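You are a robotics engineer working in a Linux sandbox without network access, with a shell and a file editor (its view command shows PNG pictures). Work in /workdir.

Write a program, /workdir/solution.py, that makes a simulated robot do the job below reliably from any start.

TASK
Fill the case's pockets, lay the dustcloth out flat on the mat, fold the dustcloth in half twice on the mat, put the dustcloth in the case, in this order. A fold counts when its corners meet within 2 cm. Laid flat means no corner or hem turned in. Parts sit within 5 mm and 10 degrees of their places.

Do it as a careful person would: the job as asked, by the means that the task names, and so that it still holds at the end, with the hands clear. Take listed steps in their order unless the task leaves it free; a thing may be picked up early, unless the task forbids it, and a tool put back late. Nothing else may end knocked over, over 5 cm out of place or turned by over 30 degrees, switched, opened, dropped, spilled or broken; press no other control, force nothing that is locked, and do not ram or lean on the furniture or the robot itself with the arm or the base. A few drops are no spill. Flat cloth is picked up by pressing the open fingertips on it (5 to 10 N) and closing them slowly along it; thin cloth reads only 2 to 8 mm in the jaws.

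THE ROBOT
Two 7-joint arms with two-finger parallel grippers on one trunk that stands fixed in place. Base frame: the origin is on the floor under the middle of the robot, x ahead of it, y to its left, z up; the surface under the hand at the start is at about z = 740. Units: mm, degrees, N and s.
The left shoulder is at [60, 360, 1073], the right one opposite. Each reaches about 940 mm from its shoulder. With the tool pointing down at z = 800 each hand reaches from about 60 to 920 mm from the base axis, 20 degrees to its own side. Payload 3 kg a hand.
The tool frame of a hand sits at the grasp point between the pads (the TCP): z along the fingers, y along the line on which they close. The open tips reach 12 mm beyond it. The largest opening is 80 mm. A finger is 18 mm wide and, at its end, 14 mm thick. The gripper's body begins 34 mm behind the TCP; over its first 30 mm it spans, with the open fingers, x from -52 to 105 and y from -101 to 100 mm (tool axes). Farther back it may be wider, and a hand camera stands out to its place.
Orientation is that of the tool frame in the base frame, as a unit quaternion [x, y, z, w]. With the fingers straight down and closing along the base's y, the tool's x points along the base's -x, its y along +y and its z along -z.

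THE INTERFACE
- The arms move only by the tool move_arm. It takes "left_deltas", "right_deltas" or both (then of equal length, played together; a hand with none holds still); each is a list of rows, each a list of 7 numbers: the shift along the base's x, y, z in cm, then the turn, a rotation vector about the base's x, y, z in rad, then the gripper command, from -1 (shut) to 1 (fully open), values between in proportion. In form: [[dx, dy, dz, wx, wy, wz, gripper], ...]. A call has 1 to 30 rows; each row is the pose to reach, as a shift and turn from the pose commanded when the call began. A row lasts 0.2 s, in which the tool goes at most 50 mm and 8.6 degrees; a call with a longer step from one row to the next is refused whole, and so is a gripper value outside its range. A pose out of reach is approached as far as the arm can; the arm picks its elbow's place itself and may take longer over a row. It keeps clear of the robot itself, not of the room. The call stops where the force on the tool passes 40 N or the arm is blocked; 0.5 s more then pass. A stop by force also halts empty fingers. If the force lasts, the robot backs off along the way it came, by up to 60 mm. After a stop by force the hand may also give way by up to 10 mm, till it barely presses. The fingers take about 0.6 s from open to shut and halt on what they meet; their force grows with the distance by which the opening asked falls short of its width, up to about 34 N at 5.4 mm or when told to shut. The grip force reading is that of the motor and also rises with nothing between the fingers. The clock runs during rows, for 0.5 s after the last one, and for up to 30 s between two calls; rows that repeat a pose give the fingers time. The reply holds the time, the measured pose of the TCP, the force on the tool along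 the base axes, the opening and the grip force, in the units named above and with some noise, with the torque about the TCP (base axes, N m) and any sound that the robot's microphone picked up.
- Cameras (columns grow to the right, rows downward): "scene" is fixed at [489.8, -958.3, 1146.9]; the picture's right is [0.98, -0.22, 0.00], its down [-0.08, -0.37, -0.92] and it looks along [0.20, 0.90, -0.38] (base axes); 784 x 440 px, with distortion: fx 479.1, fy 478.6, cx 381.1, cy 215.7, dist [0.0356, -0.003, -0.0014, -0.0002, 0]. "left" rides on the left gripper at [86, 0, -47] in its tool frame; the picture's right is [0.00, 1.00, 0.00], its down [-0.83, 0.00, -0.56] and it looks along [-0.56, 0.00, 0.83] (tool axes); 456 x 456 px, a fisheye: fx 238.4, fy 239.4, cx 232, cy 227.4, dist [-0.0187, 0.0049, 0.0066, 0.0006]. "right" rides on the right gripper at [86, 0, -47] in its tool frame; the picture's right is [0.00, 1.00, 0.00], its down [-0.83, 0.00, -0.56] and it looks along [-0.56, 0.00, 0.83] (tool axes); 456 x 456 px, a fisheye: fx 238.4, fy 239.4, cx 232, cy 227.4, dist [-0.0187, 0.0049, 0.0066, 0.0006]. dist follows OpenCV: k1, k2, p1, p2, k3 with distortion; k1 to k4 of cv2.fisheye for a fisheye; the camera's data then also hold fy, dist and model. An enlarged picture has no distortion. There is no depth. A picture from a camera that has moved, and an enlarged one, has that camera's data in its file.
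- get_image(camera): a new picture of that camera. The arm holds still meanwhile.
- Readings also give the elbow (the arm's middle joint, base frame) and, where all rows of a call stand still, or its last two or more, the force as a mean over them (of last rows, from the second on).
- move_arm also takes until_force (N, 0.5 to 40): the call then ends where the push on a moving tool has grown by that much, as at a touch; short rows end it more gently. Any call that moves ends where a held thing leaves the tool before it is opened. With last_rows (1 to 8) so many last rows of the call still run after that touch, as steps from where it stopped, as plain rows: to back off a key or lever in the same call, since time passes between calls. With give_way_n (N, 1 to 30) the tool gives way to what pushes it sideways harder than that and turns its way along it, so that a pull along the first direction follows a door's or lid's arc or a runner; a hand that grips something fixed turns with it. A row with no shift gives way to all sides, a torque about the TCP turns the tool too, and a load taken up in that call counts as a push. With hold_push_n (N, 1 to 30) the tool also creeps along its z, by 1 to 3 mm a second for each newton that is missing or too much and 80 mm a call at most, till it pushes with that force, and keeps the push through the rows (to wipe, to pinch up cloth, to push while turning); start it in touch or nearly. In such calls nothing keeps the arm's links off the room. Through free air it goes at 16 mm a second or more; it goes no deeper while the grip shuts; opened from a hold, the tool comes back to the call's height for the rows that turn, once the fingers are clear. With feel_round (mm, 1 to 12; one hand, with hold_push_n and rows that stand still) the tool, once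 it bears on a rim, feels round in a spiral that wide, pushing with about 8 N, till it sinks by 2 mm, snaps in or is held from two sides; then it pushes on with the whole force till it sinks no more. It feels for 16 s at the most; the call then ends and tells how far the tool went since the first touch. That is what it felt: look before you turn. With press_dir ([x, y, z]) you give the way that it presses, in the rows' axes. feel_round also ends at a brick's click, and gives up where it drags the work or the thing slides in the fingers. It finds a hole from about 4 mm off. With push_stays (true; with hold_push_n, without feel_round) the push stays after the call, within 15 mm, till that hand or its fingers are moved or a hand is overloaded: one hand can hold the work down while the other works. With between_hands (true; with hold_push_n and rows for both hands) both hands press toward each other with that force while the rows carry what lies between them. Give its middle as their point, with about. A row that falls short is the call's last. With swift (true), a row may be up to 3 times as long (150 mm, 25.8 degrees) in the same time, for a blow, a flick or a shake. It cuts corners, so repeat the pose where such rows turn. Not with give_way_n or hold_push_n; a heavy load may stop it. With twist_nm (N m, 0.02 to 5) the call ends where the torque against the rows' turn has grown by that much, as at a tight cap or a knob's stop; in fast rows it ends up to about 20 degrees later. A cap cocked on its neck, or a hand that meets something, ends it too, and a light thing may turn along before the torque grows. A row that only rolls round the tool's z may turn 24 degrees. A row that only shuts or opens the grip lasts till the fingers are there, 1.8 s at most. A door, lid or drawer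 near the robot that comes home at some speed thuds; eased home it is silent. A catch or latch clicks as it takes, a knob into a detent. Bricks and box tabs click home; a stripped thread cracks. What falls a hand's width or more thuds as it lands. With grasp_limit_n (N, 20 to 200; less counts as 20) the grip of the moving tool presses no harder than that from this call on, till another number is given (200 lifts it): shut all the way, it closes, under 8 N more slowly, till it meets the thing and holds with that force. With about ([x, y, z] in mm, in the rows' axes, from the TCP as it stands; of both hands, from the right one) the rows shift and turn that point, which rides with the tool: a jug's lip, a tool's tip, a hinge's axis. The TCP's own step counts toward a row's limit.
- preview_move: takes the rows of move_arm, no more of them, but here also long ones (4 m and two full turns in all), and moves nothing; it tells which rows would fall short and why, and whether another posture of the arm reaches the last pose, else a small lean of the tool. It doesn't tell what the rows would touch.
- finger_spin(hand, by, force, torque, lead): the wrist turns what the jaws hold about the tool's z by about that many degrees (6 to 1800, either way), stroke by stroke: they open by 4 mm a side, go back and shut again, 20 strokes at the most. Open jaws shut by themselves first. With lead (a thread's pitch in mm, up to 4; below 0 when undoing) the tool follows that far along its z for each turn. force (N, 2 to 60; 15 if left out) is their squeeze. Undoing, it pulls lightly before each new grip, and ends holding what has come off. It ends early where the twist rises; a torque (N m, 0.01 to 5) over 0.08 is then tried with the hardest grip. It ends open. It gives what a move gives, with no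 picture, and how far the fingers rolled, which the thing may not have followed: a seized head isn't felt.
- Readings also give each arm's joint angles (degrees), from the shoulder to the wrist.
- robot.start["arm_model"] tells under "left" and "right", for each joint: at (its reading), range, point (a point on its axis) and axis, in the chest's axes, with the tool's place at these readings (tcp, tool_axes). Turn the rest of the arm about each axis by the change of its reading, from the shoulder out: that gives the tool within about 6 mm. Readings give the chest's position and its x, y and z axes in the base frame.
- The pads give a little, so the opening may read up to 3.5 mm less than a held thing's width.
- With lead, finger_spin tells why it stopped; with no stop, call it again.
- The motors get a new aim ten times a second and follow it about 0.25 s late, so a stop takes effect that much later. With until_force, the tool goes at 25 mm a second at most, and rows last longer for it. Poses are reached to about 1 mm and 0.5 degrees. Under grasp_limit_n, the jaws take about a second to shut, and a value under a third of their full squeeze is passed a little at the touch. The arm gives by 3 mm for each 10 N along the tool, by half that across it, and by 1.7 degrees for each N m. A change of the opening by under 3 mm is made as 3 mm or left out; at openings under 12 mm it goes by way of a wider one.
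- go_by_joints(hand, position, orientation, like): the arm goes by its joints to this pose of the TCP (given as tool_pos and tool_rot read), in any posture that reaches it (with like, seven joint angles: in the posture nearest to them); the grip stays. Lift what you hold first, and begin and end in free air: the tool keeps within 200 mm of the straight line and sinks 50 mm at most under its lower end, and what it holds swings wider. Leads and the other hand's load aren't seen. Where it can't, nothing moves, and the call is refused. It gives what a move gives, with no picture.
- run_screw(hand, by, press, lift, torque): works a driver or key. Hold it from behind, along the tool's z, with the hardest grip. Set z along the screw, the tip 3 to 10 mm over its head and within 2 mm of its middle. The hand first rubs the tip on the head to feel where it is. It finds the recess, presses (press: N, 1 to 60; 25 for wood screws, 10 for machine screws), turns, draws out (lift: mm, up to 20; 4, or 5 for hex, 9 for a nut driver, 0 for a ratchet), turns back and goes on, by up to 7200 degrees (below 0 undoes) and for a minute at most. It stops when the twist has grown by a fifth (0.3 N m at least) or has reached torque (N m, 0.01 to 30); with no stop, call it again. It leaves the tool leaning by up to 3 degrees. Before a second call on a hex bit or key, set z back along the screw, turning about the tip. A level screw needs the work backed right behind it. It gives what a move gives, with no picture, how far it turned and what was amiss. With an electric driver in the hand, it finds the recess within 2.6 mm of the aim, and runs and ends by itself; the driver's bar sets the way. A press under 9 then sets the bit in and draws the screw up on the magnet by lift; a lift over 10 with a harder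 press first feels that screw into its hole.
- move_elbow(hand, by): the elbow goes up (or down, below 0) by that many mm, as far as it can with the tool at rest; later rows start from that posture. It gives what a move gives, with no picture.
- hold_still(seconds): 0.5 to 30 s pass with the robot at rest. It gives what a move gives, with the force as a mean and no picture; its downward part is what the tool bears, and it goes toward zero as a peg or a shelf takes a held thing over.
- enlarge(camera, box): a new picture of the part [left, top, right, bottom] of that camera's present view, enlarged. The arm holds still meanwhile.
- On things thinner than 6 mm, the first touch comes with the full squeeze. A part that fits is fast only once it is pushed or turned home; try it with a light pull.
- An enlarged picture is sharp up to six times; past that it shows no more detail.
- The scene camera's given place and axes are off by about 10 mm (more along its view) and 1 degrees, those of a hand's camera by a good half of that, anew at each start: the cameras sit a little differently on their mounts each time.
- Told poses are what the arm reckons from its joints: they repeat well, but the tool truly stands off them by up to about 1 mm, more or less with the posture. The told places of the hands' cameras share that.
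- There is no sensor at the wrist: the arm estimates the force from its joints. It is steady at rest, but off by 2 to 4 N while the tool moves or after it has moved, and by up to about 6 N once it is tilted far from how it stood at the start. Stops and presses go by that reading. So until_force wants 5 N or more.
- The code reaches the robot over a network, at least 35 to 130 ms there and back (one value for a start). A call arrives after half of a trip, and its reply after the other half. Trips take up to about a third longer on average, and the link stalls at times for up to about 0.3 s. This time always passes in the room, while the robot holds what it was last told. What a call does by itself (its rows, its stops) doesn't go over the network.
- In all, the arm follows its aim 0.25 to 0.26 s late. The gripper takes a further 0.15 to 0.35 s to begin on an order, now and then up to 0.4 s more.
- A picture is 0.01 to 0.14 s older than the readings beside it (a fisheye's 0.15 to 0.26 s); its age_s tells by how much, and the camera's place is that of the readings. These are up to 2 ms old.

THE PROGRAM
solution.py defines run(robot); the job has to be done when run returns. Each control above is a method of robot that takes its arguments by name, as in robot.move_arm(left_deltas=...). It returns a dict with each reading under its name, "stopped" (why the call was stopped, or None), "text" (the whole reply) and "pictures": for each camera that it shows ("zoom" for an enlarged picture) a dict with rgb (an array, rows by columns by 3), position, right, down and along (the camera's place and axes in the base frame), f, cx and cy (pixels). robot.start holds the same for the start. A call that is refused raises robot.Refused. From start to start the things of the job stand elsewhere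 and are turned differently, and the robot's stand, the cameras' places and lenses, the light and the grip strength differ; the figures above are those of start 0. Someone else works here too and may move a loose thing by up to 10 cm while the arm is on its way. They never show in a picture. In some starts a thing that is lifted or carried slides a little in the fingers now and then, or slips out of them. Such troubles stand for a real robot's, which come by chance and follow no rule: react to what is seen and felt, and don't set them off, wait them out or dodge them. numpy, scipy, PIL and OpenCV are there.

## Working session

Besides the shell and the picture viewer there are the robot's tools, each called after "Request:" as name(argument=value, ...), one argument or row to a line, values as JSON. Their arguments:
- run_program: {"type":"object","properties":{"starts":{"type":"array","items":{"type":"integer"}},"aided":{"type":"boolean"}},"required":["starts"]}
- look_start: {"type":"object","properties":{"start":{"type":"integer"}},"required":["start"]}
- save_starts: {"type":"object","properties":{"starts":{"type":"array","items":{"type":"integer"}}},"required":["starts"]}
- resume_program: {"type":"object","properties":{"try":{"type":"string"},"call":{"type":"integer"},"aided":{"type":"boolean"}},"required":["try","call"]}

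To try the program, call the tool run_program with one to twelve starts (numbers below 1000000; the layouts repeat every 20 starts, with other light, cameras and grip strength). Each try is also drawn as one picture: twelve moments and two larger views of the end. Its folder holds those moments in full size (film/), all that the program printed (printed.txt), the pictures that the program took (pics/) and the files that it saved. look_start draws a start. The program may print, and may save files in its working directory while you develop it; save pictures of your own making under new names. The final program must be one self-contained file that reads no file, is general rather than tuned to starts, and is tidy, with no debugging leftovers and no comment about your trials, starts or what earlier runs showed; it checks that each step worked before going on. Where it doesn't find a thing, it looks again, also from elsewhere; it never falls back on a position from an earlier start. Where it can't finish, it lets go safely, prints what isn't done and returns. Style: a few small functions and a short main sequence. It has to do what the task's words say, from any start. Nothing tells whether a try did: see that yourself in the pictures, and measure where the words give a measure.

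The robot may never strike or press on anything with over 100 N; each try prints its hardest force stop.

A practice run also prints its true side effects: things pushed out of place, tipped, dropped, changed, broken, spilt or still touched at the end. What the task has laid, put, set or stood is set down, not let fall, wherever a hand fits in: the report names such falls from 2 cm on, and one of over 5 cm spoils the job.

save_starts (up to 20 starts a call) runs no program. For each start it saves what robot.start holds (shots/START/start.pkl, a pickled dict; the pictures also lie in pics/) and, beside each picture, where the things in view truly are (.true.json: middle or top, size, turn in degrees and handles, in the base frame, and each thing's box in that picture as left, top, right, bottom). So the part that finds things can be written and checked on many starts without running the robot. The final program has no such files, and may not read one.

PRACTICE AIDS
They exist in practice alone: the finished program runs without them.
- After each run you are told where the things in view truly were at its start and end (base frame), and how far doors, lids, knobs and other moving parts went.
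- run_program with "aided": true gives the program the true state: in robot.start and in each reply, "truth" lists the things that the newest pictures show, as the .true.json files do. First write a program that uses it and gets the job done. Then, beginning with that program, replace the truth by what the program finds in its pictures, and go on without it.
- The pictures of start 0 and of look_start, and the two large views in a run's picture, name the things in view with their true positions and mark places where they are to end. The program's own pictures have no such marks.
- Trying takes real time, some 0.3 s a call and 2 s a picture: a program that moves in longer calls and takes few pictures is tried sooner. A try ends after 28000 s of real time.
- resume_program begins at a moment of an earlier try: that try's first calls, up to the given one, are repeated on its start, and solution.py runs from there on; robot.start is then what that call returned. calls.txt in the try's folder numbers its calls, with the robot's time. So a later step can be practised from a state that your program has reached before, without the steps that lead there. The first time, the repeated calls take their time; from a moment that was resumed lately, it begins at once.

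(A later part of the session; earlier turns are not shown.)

```bash
cd /workdir; cat dev/src/10_core.py
```

```text
"""Fill the kit case's pockets, spread the dustcloth, fold it twice and stow it in the case.

Lengths are in mm and angles in degrees, in the robot's base frame. A hand's attitude is (facing, lean, roll):
the compass direction of its camera side, how far the fingers lean that way, and their sideways lean.
"""
from dataclasses import dataclass
from functools import cached_property

import cv2
import numpy as np
from scipy.optimize import least_squares
from scipy.spatial.transform import Rotation

UP = np.array([0.0, 0.0, 1.0])
LENS = np.array([86.0, 0.0, -47.0])
CAMERA_AXES = np.array([[0, 1, 0], [-0.8275, 0, -0.5615], [-0.5615, 0, 0.8275]])
GAZE = np.array([-0.37, 0.0, 0.93])
FULL_OPENING = 80.0


class Trouble(Exception):
    """A step has failed in a way that the program cannot mend."""


class Mishap(Exception):
    """Something has slipped or was not where it seemed, so that the step has to be taken up anew."""


# ---------------------------------------------------------------- geometry

def vec(*parts):
    return np.hstack(parts).astype(float)


def norm(v):
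    return np.linalg.norm(v, axis=-1)


def unit(v):
    return v / np.maximum(norm(v), 1e-9)[..., None]


def heading(angle):
    return np.stack([np.cos(np.radians(angle)), np.sin(np.radians(angle)), np.zeros_like(angle)], -1)


def bearing(v):
    return np.degrees(np.arctan2(v[..., 1], v[..., 0]))


def wrap(angle, period=360):
    return (angle + period / 2) % period - period / 2


def turn(yaw, pitch=0.0, roll=0.0):
    return Rotation.from_euler("ZYX", [yaw, pitch, roll], degrees=True)


def tool_turn(attitude):
    return Rotation.from_euler("ZXY", [attitude[0], attitude[2], -attitude[1]], degrees=True) * turn(0, 0, 180)


def attitude_of(rot):
    facing, roll, pitch = (rot * turn(0, 0, 180)).as_euler("ZXY", degrees=True)
    return vec(facing, -pitch, roll)


def lattice(xs, ys, zs):
    return np.stack(np.meshgrid(xs, ys, zs, indexing="ij"), -1).reshape(-1, 3).astype(float)


def disc(radius):
    return cv2.getStructuringElement(cv2.MORPH_ELLIPSE, (2 * radius + 1, 2 * radius + 1))


def filled_hull(shape, px):
    hull = cv2.convexHull(np.round(np.clip(px, -1e4, 1e4) * 16).astype(np.int32))
    return cv2.fillConvexPoly(np.zeros(shape[:2], np.uint8), hull, 1, shift=4) > 0


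def grown(mask, radius):
    """The mask widened by so many pixels, or narrowed if below zero."""
    return (cv2.dilate if radius > 0 else cv2.erode)(mask.astype(np.uint8), disc(abs(int(radius)))) > 0


def block(x, y, z):
    """The corners of a box of this size that stands on the origin."""
    return lattice([-x / 2, x / 2], [-y / 2, y / 2], [0, z])


def rings(*levels, sides=36):
    """Points on circles about the z axis, each given as (radius, height)."""
    return np.vstack([radius * heading(np.arange(sides) * 360 / sides) + z * UP for radius, z in levels])


@dataclass
class Pose:
    at: np.ndarray
    rot: Rotation

    def __call__(self, points):
        return np.asarray(points) @ self.rot.as_matrix().T + self.at

    def __mul__(self, other):
        return Pose(self(other.at), self.rot * other.rot)

    def inverse(self):
        return Pose(-self.rot.inv().apply(self.at), self.rot.inv())

    @property
    def yaw(self):
        return bearing(self.rot.apply([1, 0, 0]))


class Plan:
    """A level raster about a point, for pictures and heights as seen from straight above."""

    def __init__(self, centre, half_x, half_y, cell):
        self.origin, self.cell = vec(centre[0] + half_x, centre[1] + half_y, centre[2]), cell
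        self.shape = int(2 * half_x / cell), int(2 * half_y / cell)

    def world(self, px):
        px = np.asarray(px, float)
        return self.origin - self.cell * np.stack([px[..., 1], px[..., 0], 0 * px[..., 0]], -1)

    def pixels(self, points):
        return (self.origin - np.asarray(points))[..., 1::-1] / self.cell

    @cached_property
    def points(self):
        return self.world(np.dstack(np.indices(self.shape)[::-1]))

    def footprint(self, points):
        return filled_hull(self.shape, self.pixels(points))


# ---------------------------------------------------------------- cameras

class View:
    """A picture with its camera; mount is the camera's true offset (shift, rotation vector) from its told place."""

    def __init__(self, picture, mount, grey=(1, 1, 1)):
        self.rgb, self.grey = np.ascontiguousarray(picture["rgb"]), np.float32(grey)
        self.focal = vec(picture["f"], picture.get("fy", picture["f"]))
        self.centre = vec(picture["cx"], picture["cy"])
        self.dist = np.array(picture["dist"], float) if picture.get("model") == "fisheye" else None
        axes = np.array([picture["right"], picture["down"], picture["along"]], float).T
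        self.told = Pose(vec(picture["position"]), Rotation.from_matrix(axes))
        self.remount(mount)

    def remount(self, mount):
        pose = self.told * Pose(mount[:3], Rotation.from_rotvec(mount[3:]))
        self.at, self.axes = pose.at, pose.rot.as_matrix()

    def pixels(self, points):
        seen = (np.asarray(points, float) - self.at) @ self.axes
        across, depth = seen[..., :2], seen[..., 2]
        if self.dist is None:
            return across / np.maximum(depth, 1e-3)[..., None] * self.focal + self.centre
        angle = np.minimum(np.arctan2(norm(across), depth), 1.4)
        radius = angle * np.polyval(vec(self.dist[::-1], 1), angle ** 2)
        return unit(across) * radius[..., None] * self.focal + self.centre

    def own_rays(self, px):
        flat = ((np.asarray(px, float) - self.centre) / self.focal).reshape(-1, 1, 2)
        if self.dist is not None:
            flat = cv2.fisheye.undistortPoints(flat, np.eye(3), self.dist)
        return unit(np.c_[flat.reshape(-1, 2), np.ones(len(flat))])

    def rays(self, px):
        return self.own_rays(px) @ self.axes.T

    def on_level(self, px, z):
        rays = self.rays(px)
        return self.at + rays * ((z - self.at[2]) / np.minimum(rays[:, 2:], -1e-3))

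    def sample(self, points, image=None):
        px = self.pixels(points).astype(np.float32)
        return cv2.remap(self.rgb if image is None else image, px[..., 0], px[..., 1], cv2.INTER_LINEAR)

    def colours(self, plan=None, blur=0.8):
        """White-balanced hue, saturation and brightness (the median being 1) of the picture or of its plan."""
        rgb = cv2.GaussianBlur(self.rgb / self.grey, (0, 0), blur)
        hue, saturation, value = cv2.split(cv2.cvtColor(self.sample(plan.points, rgb) if plan else rgb, cv2.COLOR_RGB2HSV))
        return hue, saturation, value / np.median(value[value > 0])

    def clear(self, points):
        """Which points are in the picture and not behind the camera's own hand, if that is open."""
        ray = unit((np.asarray(points, float) - self.at) @ self.axes)
        px = self.pixels(points)
        down = np.degrees(np.arctan2(ray[..., 1], ray[..., 2]))
        inside = np.all((px > 2) & (px < vec(self.rgb.shape[1::-1]) - 3), -1)
        return inside & (ray[..., 2] > 0.57) & ((down < 9) | ((down < 31) & (np.abs(ray[..., 0]) < 0.23)))


def fit_mount(views, plan):
    """The camera offset that makes rays to the same features meet best, or None if too few features match."""
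    sift, found = cv2.SIFT_create(contrastThreshold=0.015, enable_precise_upscale=True), []
    for view in views:
        grey = cv2.cvtColor(view.sample(plan.points), cv2.COLOR_RGB2GRAY)
        keys, codes = sift.detectAndCompute(grey, cv2.erode(view.clear(plan.points).astype(np.uint8), disc(4)))
        if len(keys) > 1:
            places = plan.world([key.pt for key in keys])
            found.append((view, view.own_rays(view.pixels(places)), places, codes))
    pairs = []
    for i, (one, rays, places, codes) in enumerate(found):
        for other, other_rays, other_places, other_codes in found[:i]:
            same = [(a.queryIdx, a.trainIdx) for a, b in cv2.BFMatcher().knnMatch(codes, other_codes, k=2)
                    if a.distance < 0.75 * b.distance and norm(places[a.queryIdx] - other_places[a.trainIdx]) < 60]
            if same:
                pairs.append((one, rays[np.array(same)[:, 0]], other, other_rays[np.array(same)[:, 1]]))

    def gaps(mount):
        for view in views:
            view.remount(mount)
        normals = [np.cross(a @ one.axes.T, b @ other.axes.T) for one, a, other, b in pairs]
        return vec(*[n @ (pair[0].at - pair[2].at) / np.maximum(norm(n), 0.02) for n, pair in zip(normals, pairs)],
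                   mount / [20, 20, 20, 0.04, 0.04, 0.04])

    mount = np.zeros(6)
    for scale in (3, 1, 0.4):
        mount = least_squares(gaps, mount, loss="cauchy", f_scale=scale, x_scale=[1, 1, 1, .005, .005, .005]).x
    return mount if np.sum(np.abs(gaps(mount)) < 1) > 60 else None


# ---------------------------------------------------------------- arms

class Hand:
    """One arm with its gripper and camera. A waypoint is (x, y, z, facing, lean, roll, opening)."""

    def __init__(self, rig, name, side):
        self.rig, self.name, self.side = rig, name, side
        self.shoulder = vec(rig.readings["chest position"]) + [60, 360 * side, 0]
        self.opening, self.mount, self.grey = FULL_OPENING, np.zeros(6), np.ones(3)

    def reading(self, what):
        return np.array(self.rig.readings[f"{self.name}_{what}"], float)

    @property
    def pose(self):
        return Pose(self.reading("tool_pos"), Rotation.from_quat(self.reading("tool_rot")))

    @property
    def here(self):
        return self.waypoint(self.pose.at, attitude_of(self.pose.rot))

    def wrist_middle(self, at):
        """The facing at which the last joint is in the middle of its range."""
        return bearing(vec(at) - self.shoulder) + 135 * self.side

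    def waypoint(self, at, attitude, opening=None):
        middle = self.wrist_middle(at)
        return vec(at, middle + wrap(attitude[0] - middle), attitude[1:], self.opening if opening is None else opening)

    def overreach(self, at, attitude):
        """By how much the wrist would be farther from the shoulder than a nearly straight arm allows."""
        along = tool_turn(attitude).apply(UP)
        flange = at - 207 * along - self.shoulder
        return np.hypot(flange @ along, norm(np.cross(flange, along)) - 88) - 700

    def reaches(self, at, attitude):
        return self.overreach(at, attitude) < 0 and abs(wrap(attitude[0] - self.wrist_middle(at))) < 155

    def drawn_in(self, waypoint):
        """The waypoint, brought level toward the shoulder if it lies beyond the arm's length."""
        for _ in range(3):
            excess = max(self.overreach(waypoint[:3], waypoint[3:6]) - 24, 0)
            waypoint = vec(waypoint[:2] - excess * unit(waypoint[:2] - self.shoulder[:2]), waypoint[2:])
        return waypoint

    def is_at(self, waypoint):
        askew = (tool_turn(waypoint[3:6]) * self.pose.rot.inv()).magnitude()
        return norm(self.pose.at - waypoint[:3]) < 8 and np.degrees(askew) < 3

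    def toward(self, at=None, attitude=None, opening=None):
        here = self.here
        return self.waypoint(here[:3] if at is None else at, here[3:6] if attitude is None else attitude, opening)

    def go(self, at=None, attitude=None, opening=None, **options):
        return self.rig.move({self: [self.toward(at, attitude, opening)]}, **options)

    def gazing(self, target, distance, attitude):
        """The waypoint from which the camera sees the target well clear of the fingers."""
        return self.waypoint(target - tool_turn(attitude).apply(LENS + distance * GAZE), attitude)

    def look(self, around=None):
        """A picture from the hand at rest: the whole view, or the part that holds the given points, enlarged."""
        if not self.rig.rested:
            self.rig.rest(0.5)
        if around is None:
            picture = self.rig.robot.get_image(camera=self.name)["pictures"][self.name]
        else:
            lens = self.rig.robot.start["pictures"][self.name]
            axes = self.pose.rot * Rotation.from_matrix(CAMERA_AXES.T)
            px = View({**lens, "position": self.pose(LENS), **dict(zip(("right", "down", "along"), axes.as_matrix().T))},
                      self.mount).pixels(around)
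            side = min(lens["rgb"].shape[:2])
            half = np.clip(np.ptp(px, axis=0).max() / 2, 40, side / 2)
            middle = np.clip((px.min(0) + px.max(0)) / 2, half, side - half)
            box = [int(edge) for edge in vec(middle - half, middle + half)]
            picture = self.rig.robot.enlarge(camera=self.name, box=box)["pictures"]["zoom"]
        return View(picture, self.mount, self.grey)


class Rig:
    """The robot with its latest readings."""

    def __init__(self, robot):
        self.robot, self.readings, self.rested = robot, robot.start, False
        self.left, self.right = Hand(self, "left", 1), Hand(self, "right", -1)
        self.hands = self.left, self.right

    def rest(self, seconds):
        self.readings, self.rested = self.robot.hold_still(seconds=seconds), True

    def play(self, rows, **options):
        """Runs the hands through their waypoints, one a row; tells whether they got through without the touch asked for."""
        deltas = {}
        for hand, points in rows.items():
            pose = hand.pose
            deltas[hand.name + "_deltas"] = [
                vec((p[:3] - pose.at) / 10, (tool_turn(p[3:6]) * pose.rot.inv()).as_rotvec(),
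                    np.clip(2 * p[6] / FULL_OPENING - 1, -1, 1)).tolist() for p in points]
            hand.opening = points[-1][6]
        try:
            self.readings, self.rested = self.robot.move_arm(**deltas, **options), False
        except self.robot.Refused as refusal:
            raise Mishap(refusal) from refusal
        stop = self.readings["stopped"]
        if stop and ("left the tool" in stop or "its limit" in stop or not options.keys() & {"until_force", "feel_round"}):
            raise Mishap(stop)
        return not stop

    def move(self, paths, speed=40.0, spin=6.5, **options):
        """Moves the hands together along paths with equally many waypoints, at speed mm and spin degrees a row."""
        corners = np.array([[hand.here, *path] for hand, path in paths.items()]).swapaxes(0, 1)
        rows = []
        for start, end in zip(corners, corners[1:]):
            way = end - start
            swing = np.hypot(np.abs(way[:, 3]) + np.abs(way[:, 5]), way[:, 4])
            count = int(np.ceil(max(norm(way[:, :3]).max() / speed, swing.max() / spin, 1)))
            rows += [[hand.drawn_in(w) for hand, w in zip(paths, start + way * k / count)] for k in range(1, count + 1)]
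        for chunk in np.array_split(np.array(rows), -(-len(rows) // 30)):
            if not self.play(dict(zip(paths, chunk.swapaxes(0, 1))), **options):
                return False
            if "hold_push_n" not in options and not all(hand.is_at(w) for hand, w in zip(paths, chunk[-1])):
                raise Mishap("a pose was out of reach")
        return True
```

```bash
cd /workdir; cat dev/src/20_things.py dev/src/30_bench.py
```

```text
# ---------------------------------------------------------------- the things and how they look

TABLE_Z = 740.0
MAT_SIZE, MAT_THICKNESS = (360, 420), 2.0
CASE_SIZE, POCKET_DEPTH = (350, 250, 46), 14.0
BAY_MIDDLE, BAY_SIZE = vec(-74, 0, 4), (192, 240)


def tinted(middle, spread, least_saturation):
    """A test for a hue; a strictness above 1 asks for more saturation."""
    return lambda hue, saturation, value, strictness=1: (
        (np.abs(wrap(hue - middle)) < spread) & (saturation > least_saturation * strictness))


def white(hue, saturation, value, strictness=1):
    return (saturation < 0.22) & (value > 0.5 + 0.8 * strictness)


table_green = tinted(130, 45, 0.11)
case_blue = tinted(212, 25, 0.2)
pocket_yellow = tinted(44, 24, 0.3)
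STRICTNESS = 1, 1.35, 1.8


@dataclass(eq=False)
class Part:
    """A part as it stands in its pocket, from the middle of its foot: shape has the colour, rest has not."""
    name: str
    colour: object
    shape: np.ndarray
    grip_height: float
    pocket_at: tuple
    pocket: np.ndarray
    rest: np.ndarray = None

    @property
    def body(self):
        return self.shape if self.rest is None else np.vstack([self.shape, self.rest])

    @property
    def is_round(self):
        return len(self.pocket) > 8


BOTTLE = Part("thread lock bottle", tinted(0, 13, 0.3), rings((13, 0), (13, 48)), 46,
              (143, 12), rings((14.5, 0)), rings((6, 58), (2, 80)))
POT = Part("grease pot", white, rings((23, 40), (22, 42)), 33, (137, 85), rings((24.5, 0)), rings((22, 0)))
DRIVER = Part("short screwdriver", tinted(133, 25, 0.27),
              turn(30).apply(rings((11, 35), (16.5, 43), (16.5, 82), (11, 90), sides=6)), 70,
              (140.5, -70), rings((4, 0)), rings((1, 0), (2.7, 5)))
WAX = Part("wax stick", tinted(21, 11, 0.35), rings((10.5, 0), (10.5, 61), (9.5, 62)), 50, (62, 6), rings((12, 0)))
BOX = Part("bit box", tinted(49, 16, 0.28), np.vstack([block(34, 67, 26), block(31, 70, 26), block(31, 67, 28)]), 25,
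           (62, -71.5), block(37, 73, 0))
TAPE = Part("tape roll", tinted(220, 18, 0.24), rings((27, 0), (27, 25)), 23, (62, 78.5), rings((28.5, 0)))
PARTS = BOTTLE, POT, DRIVER, BOX, WAX, TAPE
COMPASS = heading(np.arange(0, 360, 10))


def blobs(mask, least=20):
    outlines, _ = cv2.findContours(cv2.morphologyEx(mask.astype(np.uint8), cv2.MORPH_OPEN, disc(1)),
                                   cv2.RETR_EXTERNAL, cv2.CHAIN_APPROX_NONE)
    return [outline[:, 0] for outline in outlines if cv2.contourArea(outline) > least]


def reach_gaps(view, points, outline, level):
    """By how much the points' silhouette reaches beyond an outline on that level, in each compass direction."""
    shadow = view.at + (points - view.at) * ((level - view.at[2]) / (points[:, 2:] - view.at[2]))
    return (shadow @ COMPASS.T).max(0) - (outline @ COMPASS.T).max(0)


def fit_silhouette(view, shape, guess, outline_px):
    """Slides and turns a shape about the vertical till its silhouette fits an outline. Gives its pose and the misfit."""
    middle = guess(shape.mean(0))
    outline = view.on_level(outline_px, middle[2])
    start = (outline.min(0) + outline.max(0)) / 2

    def moved(x):
        return Pose(start + vec(x[:2], 0), turn(x[2])) * Pose(guess.at - middle, guess.rot)

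    def gaps(x):
        return reach_gaps(view, moved(x)(shape), outline, middle[2]) + x[3]

    fit = np.zeros(4)
    for scale in (3, 0.6):
        fit = least_squares(lambda x: vec(gaps(x), x[2] / 60, 3 * x[3]), fit, loss="cauchy", f_scale=scale,
                            x_scale=[1, 1, 3, 1], max_nfev=25).x
    return moved(fit), np.abs(gaps(fit)).mean() + abs(fit[3]) / 3


def stances(part, z, long_way):
    """The poses in which a part may rest on a level, given the bearing of its silhouette's long side."""
    rots = [] if part is DRIVER else [turn(long_way + 90)]
    if part in (BOTTLE, DRIVER, WAX):
        rots.append(turn(long_way, 90))
    return [Pose((z - rot.apply(part.body)[:, 2].min()) * UP, rot) for rot in rots]


def is_upright(pose):
    return pose.rot.apply(UP)[2] > 0.7


def tip_first(view, part, pose):
    """The pose of a lying part, turned end for end if its bright tip shows at the other end."""
    middle, tip = part.shape.mean(0), part.rest.mean(0)
    other = pose * Pose(2 * middle, turn(0, 0, 180))
    line = np.linspace(0.75 * tip + 0.25 * middle, tip, 12)[None]
    return max(pose, other, key=lambda p: view.sample(p(line)).min(-1).mean())


def find_part(view, part, z, near=None, hidden=False):
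    """The pose of the part, resting at height z, that best fits a blob of its colour, or None."""
    colours, fits = view.colours(), []
    for strictness in STRICTNESS:
        for outline in blobs(part.colour(*colours, strictness) & ~np.asarray(hidden)):
            middle, sides, angle = cv2.minAreaRect(np.float32(view.on_level(outline, z + 20)[:, :2]))
            if 15 < min(sides) and max(sides) < 130 and (near is None or norm(near[:2] - middle) < 40):
                for stance in stances(part, z, angle + 90 * (sides[1] > sides[0])):
                    pose, misfit = fit_silhouette(view, part.shape, stance, outline)
                    fits.append((misfit + 0.5 * (not is_upright(pose) and part is not DRIVER), pose))
    misfit, pose = min(fits, key=lambda fit: fit[0], default=(np.inf, None))
    say("find", part.name, len(fits), misfit, pose and pose.at, pose and pose.yaw)
    if misfit > 2.2:
        return None
    return pose if part.rest is None or is_upright(pose) else tip_first(view, part, pose)


def find_pocket(view, part, expected):
    """The pose of the part's empty pocket, if the view shows it near the expected one."""
    hue, saturation, value = view.colours()
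    yellow_rim = Pose(expected.at - (part is POT) * POCKET_DEPTH * UP, expected.rot)
    fits = [fit_silhouette(view, part.pocket, yellow_rim, outline) for strictness in STRICTNESS
            for outline in blobs(pocket_yellow(hue, saturation, value, strictness) | (part is DRIVER) & (value < 0.5))
            if norm(view.on_level(outline, expected.at[2]).mean(0) - expected.at) < 20]
    pose, misfit = min(fits, key=lambda fit: fit[1], default=(None, np.inf))
    say("pocket", part.name, len(fits), misfit, pose and pose.at, pose and pose.yaw, "expected", expected.at)
    if misfit > 1.2:
        return None
    return Pose(vec(pose.at[:2], expected.at[2]), expected.rot if part.is_round else pose.rot)


def match_pattern(plan, evidence, pattern, yaws):
    """The pose on a plan that best lays a pattern over the evidence, both being lists of signed images, and its score."""
    best = -np.inf, None
    for yaw in yaws:
        patch = Plan(vec(0, 0, 0), 300, 300, plan.cell)
        score = sum(cv2.filter2D(np.float32(image), -1, np.float32(kernel / np.abs(kernel).sum()), borderType=cv2.BORDER_CONSTANT)
                    for image, kernel in zip(evidence, pattern(patch, turn(yaw))))
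        _, top, _, px = cv2.minMaxLoc(score)
        best = max(best, (top / len(evidence), Pose(plan.world(px), turn(yaw))), key=lambda item: item[0])
    return best[::-1]


def signed(view, plan, colour):
    """+1 where the plan has the colour, -1 where it has not, 0 where it isn't seen."""
    return (2.0 * colour(*view.colours(plan)) - 1) * view.clear(plan.points)


def with_rim(mask, width):
    return grown(mask, -1) * 1.0 - (grown(mask, width) & ~grown(mask, 1))


def find_mat(view):
    def pattern(patch, rot):
        inside = patch.footprint(rot.apply(block(*MAT_SIZE, 0)))
        return [-with_rim(inside, 6) * ~grown(inside, -10)]

    plan = Plan(vec(760, 0, TABLE_Z + MAT_THICKNESS), 420, 700, 3)
    pose, score = match_pattern(plan, [signed(view, plan, table_green)], pattern, np.arange(-20, 21, 2))
    return pose if score > 0.45 else None


def find_case(view):
    """The case's pose, with the origin in the middle of its underside."""
    def pattern(patch, rot):
        pockets = np.any([patch.footprint(rot.apply(part.pocket + vec(part.pocket_at, 0))) for part in PARTS], 0)
        outside = patch.footprint(rot.apply(block(*CASE_SIZE)))
        bay = patch.footprint(rot.apply(block(*BAY_SIZE, 0) + BAY_MIDDLE))
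        return with_rim(pockets, 4), with_rim(bay, 8) * ~grown(bay, -10), -with_rim(outside, 5) * ~grown(outside, -6)

    plan = Plan(vec(760, -100, TABLE_Z + CASE_SIZE[2]), 420, 700, 2.5)
    evidence = [signed(view, plan, colour) for colour in (pocket_yellow, case_blue, table_green)]
    pose, score = match_pattern(plan, evidence, pattern, np.arange(-40, 41, 4))
    pose, score = match_pattern(plan, evidence, pattern, pose.yaw + np.arange(-3, 4))
    return Pose(pose.at - CASE_SIZE[2] * UP, pose.rot) if score > 0.35 else None
# ---------------------------------------------------------------- the bench

def hand_points(opening):
    """Points on the outside of a hand, in its tool frame."""
    fingers = [lattice([-9, 0, 9], [side * (opening / 2 + out)], [z])
               for side in (1, -1) for out, z in ((0, 12), (7, 12), (14, 12), (14, -8), (21, -20), (28, -30))]
    across = np.linspace(-100, 100, 26)
    return np.vstack([*fingers, lattice([-22, -11, 0, 11, 22], across, [-34]), lattice([-32, 32], across, [-60, -80, -100]),
                      lattice([-52, -40], [-16, 0, 16], [-35, -55, -78]), lattice([70, 88, 105], [-15, 0, 15], [-34, -50]),
                      rings((45, -110), (45, -150), (50, -200)), rings((45, -110), sides=12) - [45, 45, 0]])


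class Bench:
    """Where things were last seen."""

    plan = Plan(vec(780, 0, TABLE_Z), 390, 780, 3)

    def __init__(self, rig):
        self.rig, self.mat, self.case, self.parts = rig, None, None, {}
        self.cloth = np.zeros(self.plan.shape, bool)

    @property
    def foam_z(self):
        return self.case.at[2] + CASE_SIZE[2]

    def pocket(self, part):
        return self.case * Pose(vec(part.pocket_at, CASE_SIZE[2]), turn(0))

    def heights(self, margin, without=None):
        """The lowest level at which a hand keeps a margin from everything, over the whole plan."""
        heights = np.full(self.plan.shape, self.mat.at[2] + 1)
        leaflet = self.mat.at[2] + 1.3 * (self.plan.points[..., 0] - self.mat.at[0] - MAT_SIZE[0] / 2 - 15)
        case, bay = (self.plan.footprint(self.case(box)) for box in (block(*CASE_SIZE), block(*BAY_SIZE, 0) + BAY_MIDDLE))
        tops = [(case, self.case(BAY_MIDDLE)[2] + 1), (case & ~bay, self.foam_z + 1.5), (self.cloth, TABLE_Z + 65)]
        for part, pose in self.parts.items():
            if part is not without:
                tops.append((self.plan.footprint(pose(part.body)), pose(part.body)[:, 2].max() + margin * 0.7))
        for footprint, top in tops:
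            heights = np.maximum(heights, top * grown(footprint, margin / self.plan.cell))
        return np.maximum(heights, leaflet)

    def overlap(self, heights, points):
        """By how much the points would have to rise to be clear of the heights."""
        px = np.clip(np.round(self.plan.pixels(points)).astype(int), 0, np.array(self.plan.shape[::-1]) - 1)
        return (heights[px[:, 1], px[:, 0]] - points[:, 2]).max()

    def travel(self, hand, goal, load=np.zeros((0, 3)), without=None):
        """Takes a hand and its load up, across and down to a waypoint, or as far down as is clear."""
        heights, points = self.heights(15, without), np.vstack([hand_points(max(hand.reading("width"), goal[6])), load])
        way = np.linspace(hand.here, goal, 25)
        floors = [w[2] + 10 + self.overlap(heights, Pose(w[:3], tool_turn(w[3:6]))(points)) for w in way]
        start, end = way[0].copy(), goal.copy()
        start[2], end[2] = np.maximum([start[2], end[2]], max(floors))
        start[6], goal = hand.opening, vec(goal[:2], max(goal[2], floors[-1]), goal[3:])
        return self.rig.move({hand: [start, end, goal]})


def parking(hand):
    return hand.waypoint(vec(450, 330 * hand.side, 1080), (180, 0, 0), FULL_OPENING)


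def first_look(bench):
    """Finds the mat and the case, and from the mat's grey the colour cast of each camera."""
    rig = bench.rig
    rig.move({hand: [hand.toward(vec(hand.pose.at[:2], max(hand.pose.at[2], 1000)), opening=FULL_OPENING)] for hand in rig.hands})
    for x, shift, z in ((600, 0, 1100), (620, -120, 1150), (620, 120, 1150), (540, 0, 1200)):
        rig.move({hand: [hand.waypoint(vec(x, 230 * hand.side + shift, z), (180, 0, 0))] for hand in rig.hands})
        views = {hand: hand.look() for hand in rig.hands}
        bench.mat = find_mat(views[rig.right]) or find_mat(views[rig.left])
        if bench.mat:
            spots = bench.mat(lattice(range(-150, 150, 5), range(-180, 180, 5), [0]))
            for hand, view in views.items():
                hand.grey = view.grey = np.median(view.sample(spots[None])[0][view.clear(spots)], 0).astype(np.float32)
            bench.case = find_case(views[rig.right])
            if bench.case:
                return
    raise Trouble("the mat and the case were not found")


def calibrate(bench):
    """Measures how the hand cameras sit, from views of the bench at several places and attitudes."""
    rig, middle = bench.rig, bench.mat.at + 20 * UP
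    views = {hand: [] for hand in rig.hands}
    for distance in (250, 290):
        for x, y, facing, lean in ((20, -110, 180, 0), (20, 110, 180, 0), (-90, 0, 180, 10), (0, 0, 90, -12),
                                   (-90, 0, 80, 30), (30, 110, 10, 5), (30, -110, 10, 5), (70, 0, 10, 38)):
            rig.move({hand: [hand.gazing(middle + [x, y + 290 * hand.side, 0], distance, (facing * hand.side, lean, 0))]
                      for hand in rig.hands})
            for hand in rig.hands:
                views[hand].append(hand.look())
        mounts = [fit_mount(views[hand], Plan(middle + [80, 290 * hand.side, 0], 340, 400, 1.0)) for hand in rig.hands]
        say("mounts", *[m if m is None else vec(m[:3], np.degrees(m[3:]) * 10) for m in mounts])
        if all(mount is not None for mount in mounts):
            rig.left.mount, rig.right.mount = mounts
            return views
    raise Trouble("the hand cameras could not be calibrated")


def survey(bench, hand, target, distance=350):
    bench.travel(hand, hand.gazing(target, distance, (10 * hand.side, 12, 0)))
    return hand.look()
```

```bash
cd /workdir; cat dev/src/40_parts.py; cat dev/debug.py dev/build.py dev/x2.py
```

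```text
# ---------------------------------------------------------------- filling the pockets

@dataclass
class Transfer:
    """How a hand takes a part and where it lets go: held is the part's pose in the tool frame."""
    hand: Hand
    held: Pose
    target: Pose
    width: float

    @property
    def opening(self):
        return min(self.width + 22, FULL_OPENING)

    def waypoint(self, pose, rise=0.0):
        tool = pose * self.held.inverse()
        return self.hand.waypoint(tool.at + rise * UP, attitude_of(tool.rot))


def grips(part, pose):
    at = pose(part.grip_height * UP)
    if is_upright(pose):
        facings, leans = pose.yaw + np.arange(0, 360, 15 if part.is_round else 90), (20, 30, 10, 0, 40)
    else:
        at[2] = max(at[2] + 3, pose(part.body)[:, 2].min() + 18)
        facings, leans = bearing(pose.rot.apply(-UP)) + np.array([0, 180]), (45, -20, 25, 0)
    return [Pose(at, tool_turn((facing, lean, 0))) for lean in leans for facing in facings]


def seat_depth(part):
    return 35 if part is DRIVER else POCKET_DEPTH


def seats(bench, part):
    pocket = bench.pocket(part)
    return [pocket * Pose(-seat_depth(part) * UP, turn(yaw)) for yaw in range(0, 360, 15 if part.is_round else 180)]


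def plan_transfer(bench, hand, part, pose, targets, may_drop=0.0):
    """The handiest way to take the part to one of the target poses without touching anything else, or None."""
    def strain(tool):
        facing, lean, _ = attitude_of(tool.rot)
        return abs(wrap(facing - bearing(tool.at - hand.shoulder) - 15 * hand.side)) / 3 + abs(lean - 20)

    def possible(tool, opening, slack):
        return hand.reaches(tool.at, attitude_of(tool.rot)) and bench.overlap(heights, tool(hand_points(opening))) <= slack

    for margin in (15, 6):
        heights = bench.heights(margin, without=part)
        for grip in sorted(grips(part, pose), key=strain):
            held = grip.inverse() * pose
            transfer = Transfer(hand, held, None, np.ptp(held(part.body)[:, 1]))
            if possible(grip, transfer.opening, 0):
                for transfer.target in sorted(targets, key=lambda target: strain(target * held.inverse())):
                    if possible(transfer.target * held.inverse(), min(transfer.width + 12, FULL_OPENING), may_drop):
                        return transfer
    return None


def plan_filling(bench, part, pose):
    return plan_transfer(bench, bench.rig.right, part, pose, seats(bench, part), 15 if part is DRIVER else 8)


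def plan_shift(bench, part):
    """A move of the part to a free spot on the mat from which it can be put in its pocket."""
    pose, heights = bench.parts[part], bench.heights(24, without=part)
    spots = bench.mat(lattice(range(-140, 60, 30), range(-170, 150, 30), [0]))
    for spot in sorted(spots, key=lambda spot: norm(spot - pose.at) + norm(spot - bench.rig.right.shoulder)):
        for way in (-30, -140, 170) if not is_upright(pose) else (0,):
            rot = turn(way - bearing(pose.rot.apply(-UP))) if not is_upright(pose) else turn(-pose.yaw)
            target = Pose(spot, rot) * Pose(-vec(pose(part.body).mean(0)[:2], pose(part.body)[:, 2].min()), turn(0)) * pose
            if bench.overlap(heights, target(part.body)) < 2 and plan_filling(bench, part, target):
                yaws = range(0, 360, 30) if part.is_round and is_upright(pose) else (0,)
                for hand in bench.rig.hands[::-1]:
                    transfer = plan_transfer(bench, hand, part, pose, [target * Pose(0 * UP, turn(yaw)) for yaw in yaws])
                    if transfer:
                        return transfer
    return None


def over(hand, point, attitude):
    """The waypoint that has the camera straight above a point."""
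    attitude = attitude[0], max(attitude[1], 10), 0
    return hand.waypoint(point + 150 * UP - tool_turn(attitude).apply(LENS), attitude)


def surroundings(points, margin=14):
    return np.vstack([points + margin * way for way in COMPASS[::9]])


def case_in_view(bench, view):
    return filled_hull(view.rgb.shape, view.pixels(bench.case(lattice(range(-175, 176, 25), (-125, 125), (0, 46)))))


def locate_parts(bench, parts):
    """Looks for the parts on and around the mat, from further places as long as any is missing."""
    missing = list(parts)
    for shift in ((-40, 0), (-110, 130), (-110, -130), (60, 130), (60, -130)):
        view = survey(bench, bench.rig.right, bench.mat.at + vec(shift, 0))
        for part in list(missing):
            pose = find_part(view, part, bench.mat.at[2], hidden=case_in_view(bench, view))
            if pose and view.clear(pose(part.body)).all():
                bench.parts[part] = pose
                missing.remove(part)
        if not missing:
            break
    for part in missing:
        bench.parts.pop(part, None)


def locate_pocket(bench, part, attitude, load=np.zeros((0, 3))):
    """Looks straight down into the part's pocket and puts the case's known place right by it."""
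    hand = bench.rig.right
    for _ in range(3):
        expected = bench.pocket(part)
        bench.travel(hand, over(hand, expected.at, attitude), load, without=part if len(load) else None)
        pocket = find_pocket(hand.look(surroundings(expected(part.pocket), 20)), part, expected)
        if pocket:
            bench.case = Pose(pocket.at, pocket.rot) * Pose(-vec(part.pocket_at, CASE_SIZE[2]), turn(0))
            if norm(pocket.at - expected.at) < 8:
                return True
        else:
            bench.travel(hand, hand.gazing(bench.case.at + [60, 0, 0], 380, attitude), load)
            bench.case = find_case(hand.look()) or bench.case
    return False


def holds(transfer):
    return transfer.width - 8 < transfer.hand.reading("width") < transfer.width + 3


def take(bench, part, transfer):
    """Looks at the part from straight above and grips it. Tells whether it is in the hand."""
    hand, pose = transfer.hand, bench.parts[part]
    floor = pose(part.body)[:, 2].min()
    bench.travel(hand, over(hand, pose(part.shape.mean(0)), transfer.waypoint(pose)[3:6]))
    seen = find_part(hand.look(surroundings(pose(part.body))), part, floor, near=pose(part.shape.mean(0)))
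    if not seen or norm(seen.at - pose.at) > 12:
        return False
    if is_upright(pose):
        seen.rot = turn(pose.yaw + (0 if part.is_round else wrap(seen.yaw - pose.yaw, 180)))
    else:
        seen.rot = turn(wrap(bearing(seen.rot.apply(UP)) - bearing(pose.rot.apply(UP)))) * pose.rot
    bench.parts[part], grip = seen, transfer.waypoint(seen)
    say("take", part.name, seen.at, truth(part.name) and truth(part.name)["centre"], grip)
    bench.travel(hand, vec(grip[:6], transfer.opening))
    if hand.go(grip[:3], grip[3:6], until_force=12) and hand.go(grip[:3], grip[3:6]):
        bench.rig.play({hand: [hand.toward(opening=0)] * 3})
        transfer.held = hand.pose.inverse() * seen
        say("gripped", hand.reading("width"), transfer.width, hand.pose.at - grip[:3], hand.reading("contact_force"))
        transfer.held.at[1] -= transfer.held(part.shape.mean(0))[1]
        if holds(transfer):
            hand.look()
            return True
    let_go(transfer, transfer.opening)
    return False


def let_go(transfer, opening=None):
    hand = transfer.hand
    opening = opening or min(transfer.width + 12, FULL_OPENING)
    hand.rig.move({hand: [hand.toward(opening=opening)] * 3 + [hand.toward(hand.pose.at + 45 * UP, opening=opening)]}, speed=20)


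def set_down(bench, part, transfer):
    hand, goal = transfer.hand, transfer.waypoint(transfer.target, -1)
    bench.travel(hand, goal, transfer.held(part.body), without=part)
    if holds(transfer):
        hand.go(goal[:3], goal[3:6], until_force=6)
    let_go(transfer)
    bench.parts[part] = transfer.target


def insert(bench, part, transfer):
    """Lowers the held part into its pocket, feeling for it if it meets the rim, and lets go."""
    hand, rig, load = transfer.hand, bench.rig, transfer.held(part.body)
    yaw = transfer.target.yaw - bench.case.yaw
    if part is not DRIVER and not locate_pocket(bench, part, transfer.waypoint(transfer.target)[3:6], load):
        return False
    seat = bench.pocket(part) * Pose(-seat_depth(part) * UP, turn(yaw))
    above, goal = transfer.waypoint(seat, seat_depth(part) + 5), transfer.waypoint(seat)
    goal[2] += max(bench.overlap(bench.heights(6, part), (seat * transfer.held.inverse())(hand_points(transfer.width + 12))), 0)
    bench.travel(hand, above, load, without=part)
    rig.move({hand: [above] * 2}, speed=10)
    hand.look()
    if not holds(transfer):
        return False
    hand.go(above[:3], above[3:6])
    hand.go(goal[:3], goal[3:6], until_force=8)
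    depth = bench.foam_z - (hand.pose * transfer.held).at[2]
    say("insert", part.name, "depth", depth, "aimed", seat_depth(part) - (goal[2] - transfer.waypoint(seat)[2]), hand.pose.at - goal[:3], hand.reading("contact_force"), goal)
    if depth < 3.5:
        rig.play({hand: [hand.toward()] * 2}, hold_push_n=8, feel_round=5, press_dir=[0, 0, -1])
        say("felt", hand.pose.at - goal[:3], rig.readings["text"][:200])
        hand.go(vec(hand.pose.at[:2], goal[2]), until_force=8)
        depth = bench.foam_z - (hand.pose * transfer.held).at[2]
    if depth < 3.5:
        return False
    let_go(transfer)
    bench.parts[part] = seat
    return True


def fill_pocket(bench, part, loose):
    for _ in range(6):
        locate_parts(bench, loose)
        if part not in bench.parts:
            continue
        filling = plan_filling(bench, part, bench.parts[part])
        transfer = filling or plan_shift(bench, part)
        say("plan", part.name, bool(filling), transfer and transfer.hand.name, transfer and transfer.waypoint(bench.parts[part]), transfer and transfer.waypoint(transfer.target))
        if transfer is None:
            return False
        if filling and part is DRIVER and not locate_pocket(bench, part, (-10, 25, 0)):
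            continue
        if transfer.hand is bench.rig.left:
            bench.travel(bench.rig.right, parking(bench.rig.right))
        try:
            if take(bench, part, transfer):
                if filling and insert(bench, part, transfer):
                    return True
                transfer.target = bench.parts[part] if filling else transfer.target
                set_down(bench, part, transfer)
        except Mishap as mishap:
            say("mishap", mishap)
            if holds(transfer):
                transfer.target = bench.parts[part]
                set_down(bench, part, transfer)
            else:
                let_go(transfer)
        if transfer.hand is bench.rig.left:
            bench.travel(bench.rig.left, parking(bench.rig.left))
    return False


def fill_pockets(bench):
    bench.travel(bench.rig.left, parking(bench.rig.left))
    loose = list(PARTS)
    for part in 2 * PARTS:
        if part in loose and fill_pocket(bench, part, loose):
            loose.remove(part)
    if loose:
        raise Trouble("not in its pocket: " + ", ".join(part.name for part in loose))


# ======== DEV RECORDER
import pickle as _pk, time as _time
def _log(*a):
    with open('log.txt', 'a') as f: print(*a, file=f)
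MAX_CALLS, MAX_REAL, VERBOSE = 900, 1500, 70
class _Rec:
    def __init__(s, robot):
        s._r = robot; s.start = robot.start; s.Refused = robot.Refused; s.shots = []; s.last = robot.start; s.n = 0; s.count = 0; s.t0 = _time.time(); s.tag = ''; s.truth = robot.start.get('truth')
    def __getattr__(s, name):
        f = getattr(s._r, name)
        def g(**k):
            if s.count > MAX_CALLS or _time.time() - s.t0 > MAX_REAL: raise SystemExit('dev limit')
            s.count += 1
            r = f(**k); s.n += 1
            if 'left_tool_pos' in r: s.last = r
            if r.get('truth'): s.truth = r['truth']
            if r.get('stopped') and 'as was asked' not in r['stopped']: _log('   [stop]', s.n, r['stopped'][:int(VERBOSE)], r.get('left_contact_force'), r.get('right_contact_force'))
            if 'sound' in r.get('text', '') or 'short' in r.get('text', ''): _log('   [text]', s.n, [l[:10]+l[-75:] for l in r['text'].split('\n') if 'sound' in l or 'short' in l])
            for c, p in r.get('pictures', {}).items():
                p = dict(p); p['cam'] = k.get('camera'); p['tag'] = f'c{s.n} {s.tag}'; p['truth'] = r.get('truth'); p['call'] = s.n
                p['read'] = {a: b for a, b in s.last.items() if a not in ('pictures', 'text', 'arm_model', 'truth')}
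                p['mount'] = getattr(_RIG[0], k.get('camera'), None).mount.copy() if _RIG and k.get('camera') in ('left', 'right') else None
                s.shots.append(p)
            return r
        return g
_RIG = []
_rig_init = Rig.__init__
def _init(self, robot):
    _rig_init(self, robot); _RIG[:] = [self]
Rig.__init__ = _init
def say(*a):
    r = _RIG[0].robot
    _log(f"[{r.n} t{r.last['time']}]", *[np.round(x, 1) if isinstance(x, (np.ndarray, float)) else x for x in a])
def truth(name):
    for t in _RIG[0].robot.truth or []:
        if t['name'] == name: return t
np.set_printoptions(suppress=True, linewidth=200)
def _wrap(fn):
    def run(robot):
        rec = _Rec(robot); t0 = _time.time()
        try: fn(rec)
        finally:
            _pk.dump(rec.shots, open('shots.pkl', 'wb')); _log('real', round(_time.time() - t0), 'cpu', round(_time.process_time()))
    return run
import glob as _glob
def checkpoint(bench, name='cp', **extra):
    rig = bench.rig; rig.rest(0.5); r = rig.robot
    state = dict(time=r.last['time'], pos=vec(r.last['left_tool_pos'], r.last['right_tool_pos']), call=r.n, lens={c: dict(p) for c, p in r.start['pictures'].items()},
                 hands={h.name: (h.mount, h.grey, h.opening) for h in rig.hands}, mat=(bench.mat.at, bench.mat.rot.as_quat()), case=(bench.case.at, bench.case.rot.as_quat()),
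                 parts={p.name: (q.at, q.rot.as_quat()) for p, q in bench.parts.items()}, extra=extra)
    _pk.dump(state, open(f'{name}_{r.n}.pkl', 'wb')); say('CHECKPOINT', name, r.n)
def restore(robot):
    best = None
    for f in _glob.glob('/workdir/runs/*/cp*.pkl'):
        s = _pk.load(open(f, 'rb'))
        d = abs(s['time'] - robot.start['time']) + norm(s['pos'] - vec(robot.start['left_tool_pos'], robot.start['right_tool_pos']))
        if best is None or d < best[0]: best = d, s, f
    d, s, f = best; _log('restored', f, d)
    robot.start = dict(robot.start, pictures=s['lens']); robot.n = s['call']
    bench = Bench(Rig(robot)); P = lambda a: Pose(a[0], Rotation.from_quat(a[1]))
    for h in bench.rig.hands: h.mount, h.grey, h.opening = s['hands'][h.name]
    bench.mat, bench.case = P(s['mat']), P(s['case'])
    bench.parts = {p: P(s['parts'][p.name]) for p in PARTS if p.name in s['parts']}
    bench.extra = s['extra']
    return bench
def tcloth():
    t = truth('dustcloth')
    return t and (np.array(t['own_corners']), t.get('lies_open'))
def scene():
    _RIG[0].robot.get_image(camera='scene')
import sys,glob,re
src=''.join(open(f).read().rstrip('\n')+'\n\n\n' for f in sorted(glob.glob('/workdir/dev/src/*.py'))).rstrip('\n')+'\n'
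open('/workdir/dev/sol.py','w').write(src+'\n\nif "say" not in globals():\n    def say(*a): pass\n')
if len(sys.argv)>1 and sys.argv[1]=='final':
    src=re.sub(r'^ *say\(.*\n','',src,flags=re.M)
else:
    src+=open('/workdir/dev/debug.py').read()
    if len(sys.argv)>1: src+='\n'+open(sys.argv[1]).read()
    src+='\nrun = _wrap(run)\n'
compile(src,'solution.py','exec')
open('/workdir/solution.py','w').write(src)
def run(robot):
    bench=Bench(Rig(robot))
    first_look(bench); say(bench.mat.at,bench.case.at,bench.case.yaw)
    calibrate(bench)
    checkpoint(bench,'cpa')
    try: fill_pockets(bench)
    except Trouble as e: say(e)
    survey(bench,bench.rig.right,bench.case.at+[80,0,0],250)
    bench.travel(bench.rig.right,parking(bench.rig.right))
    checkpoint(bench,'cpb')
```

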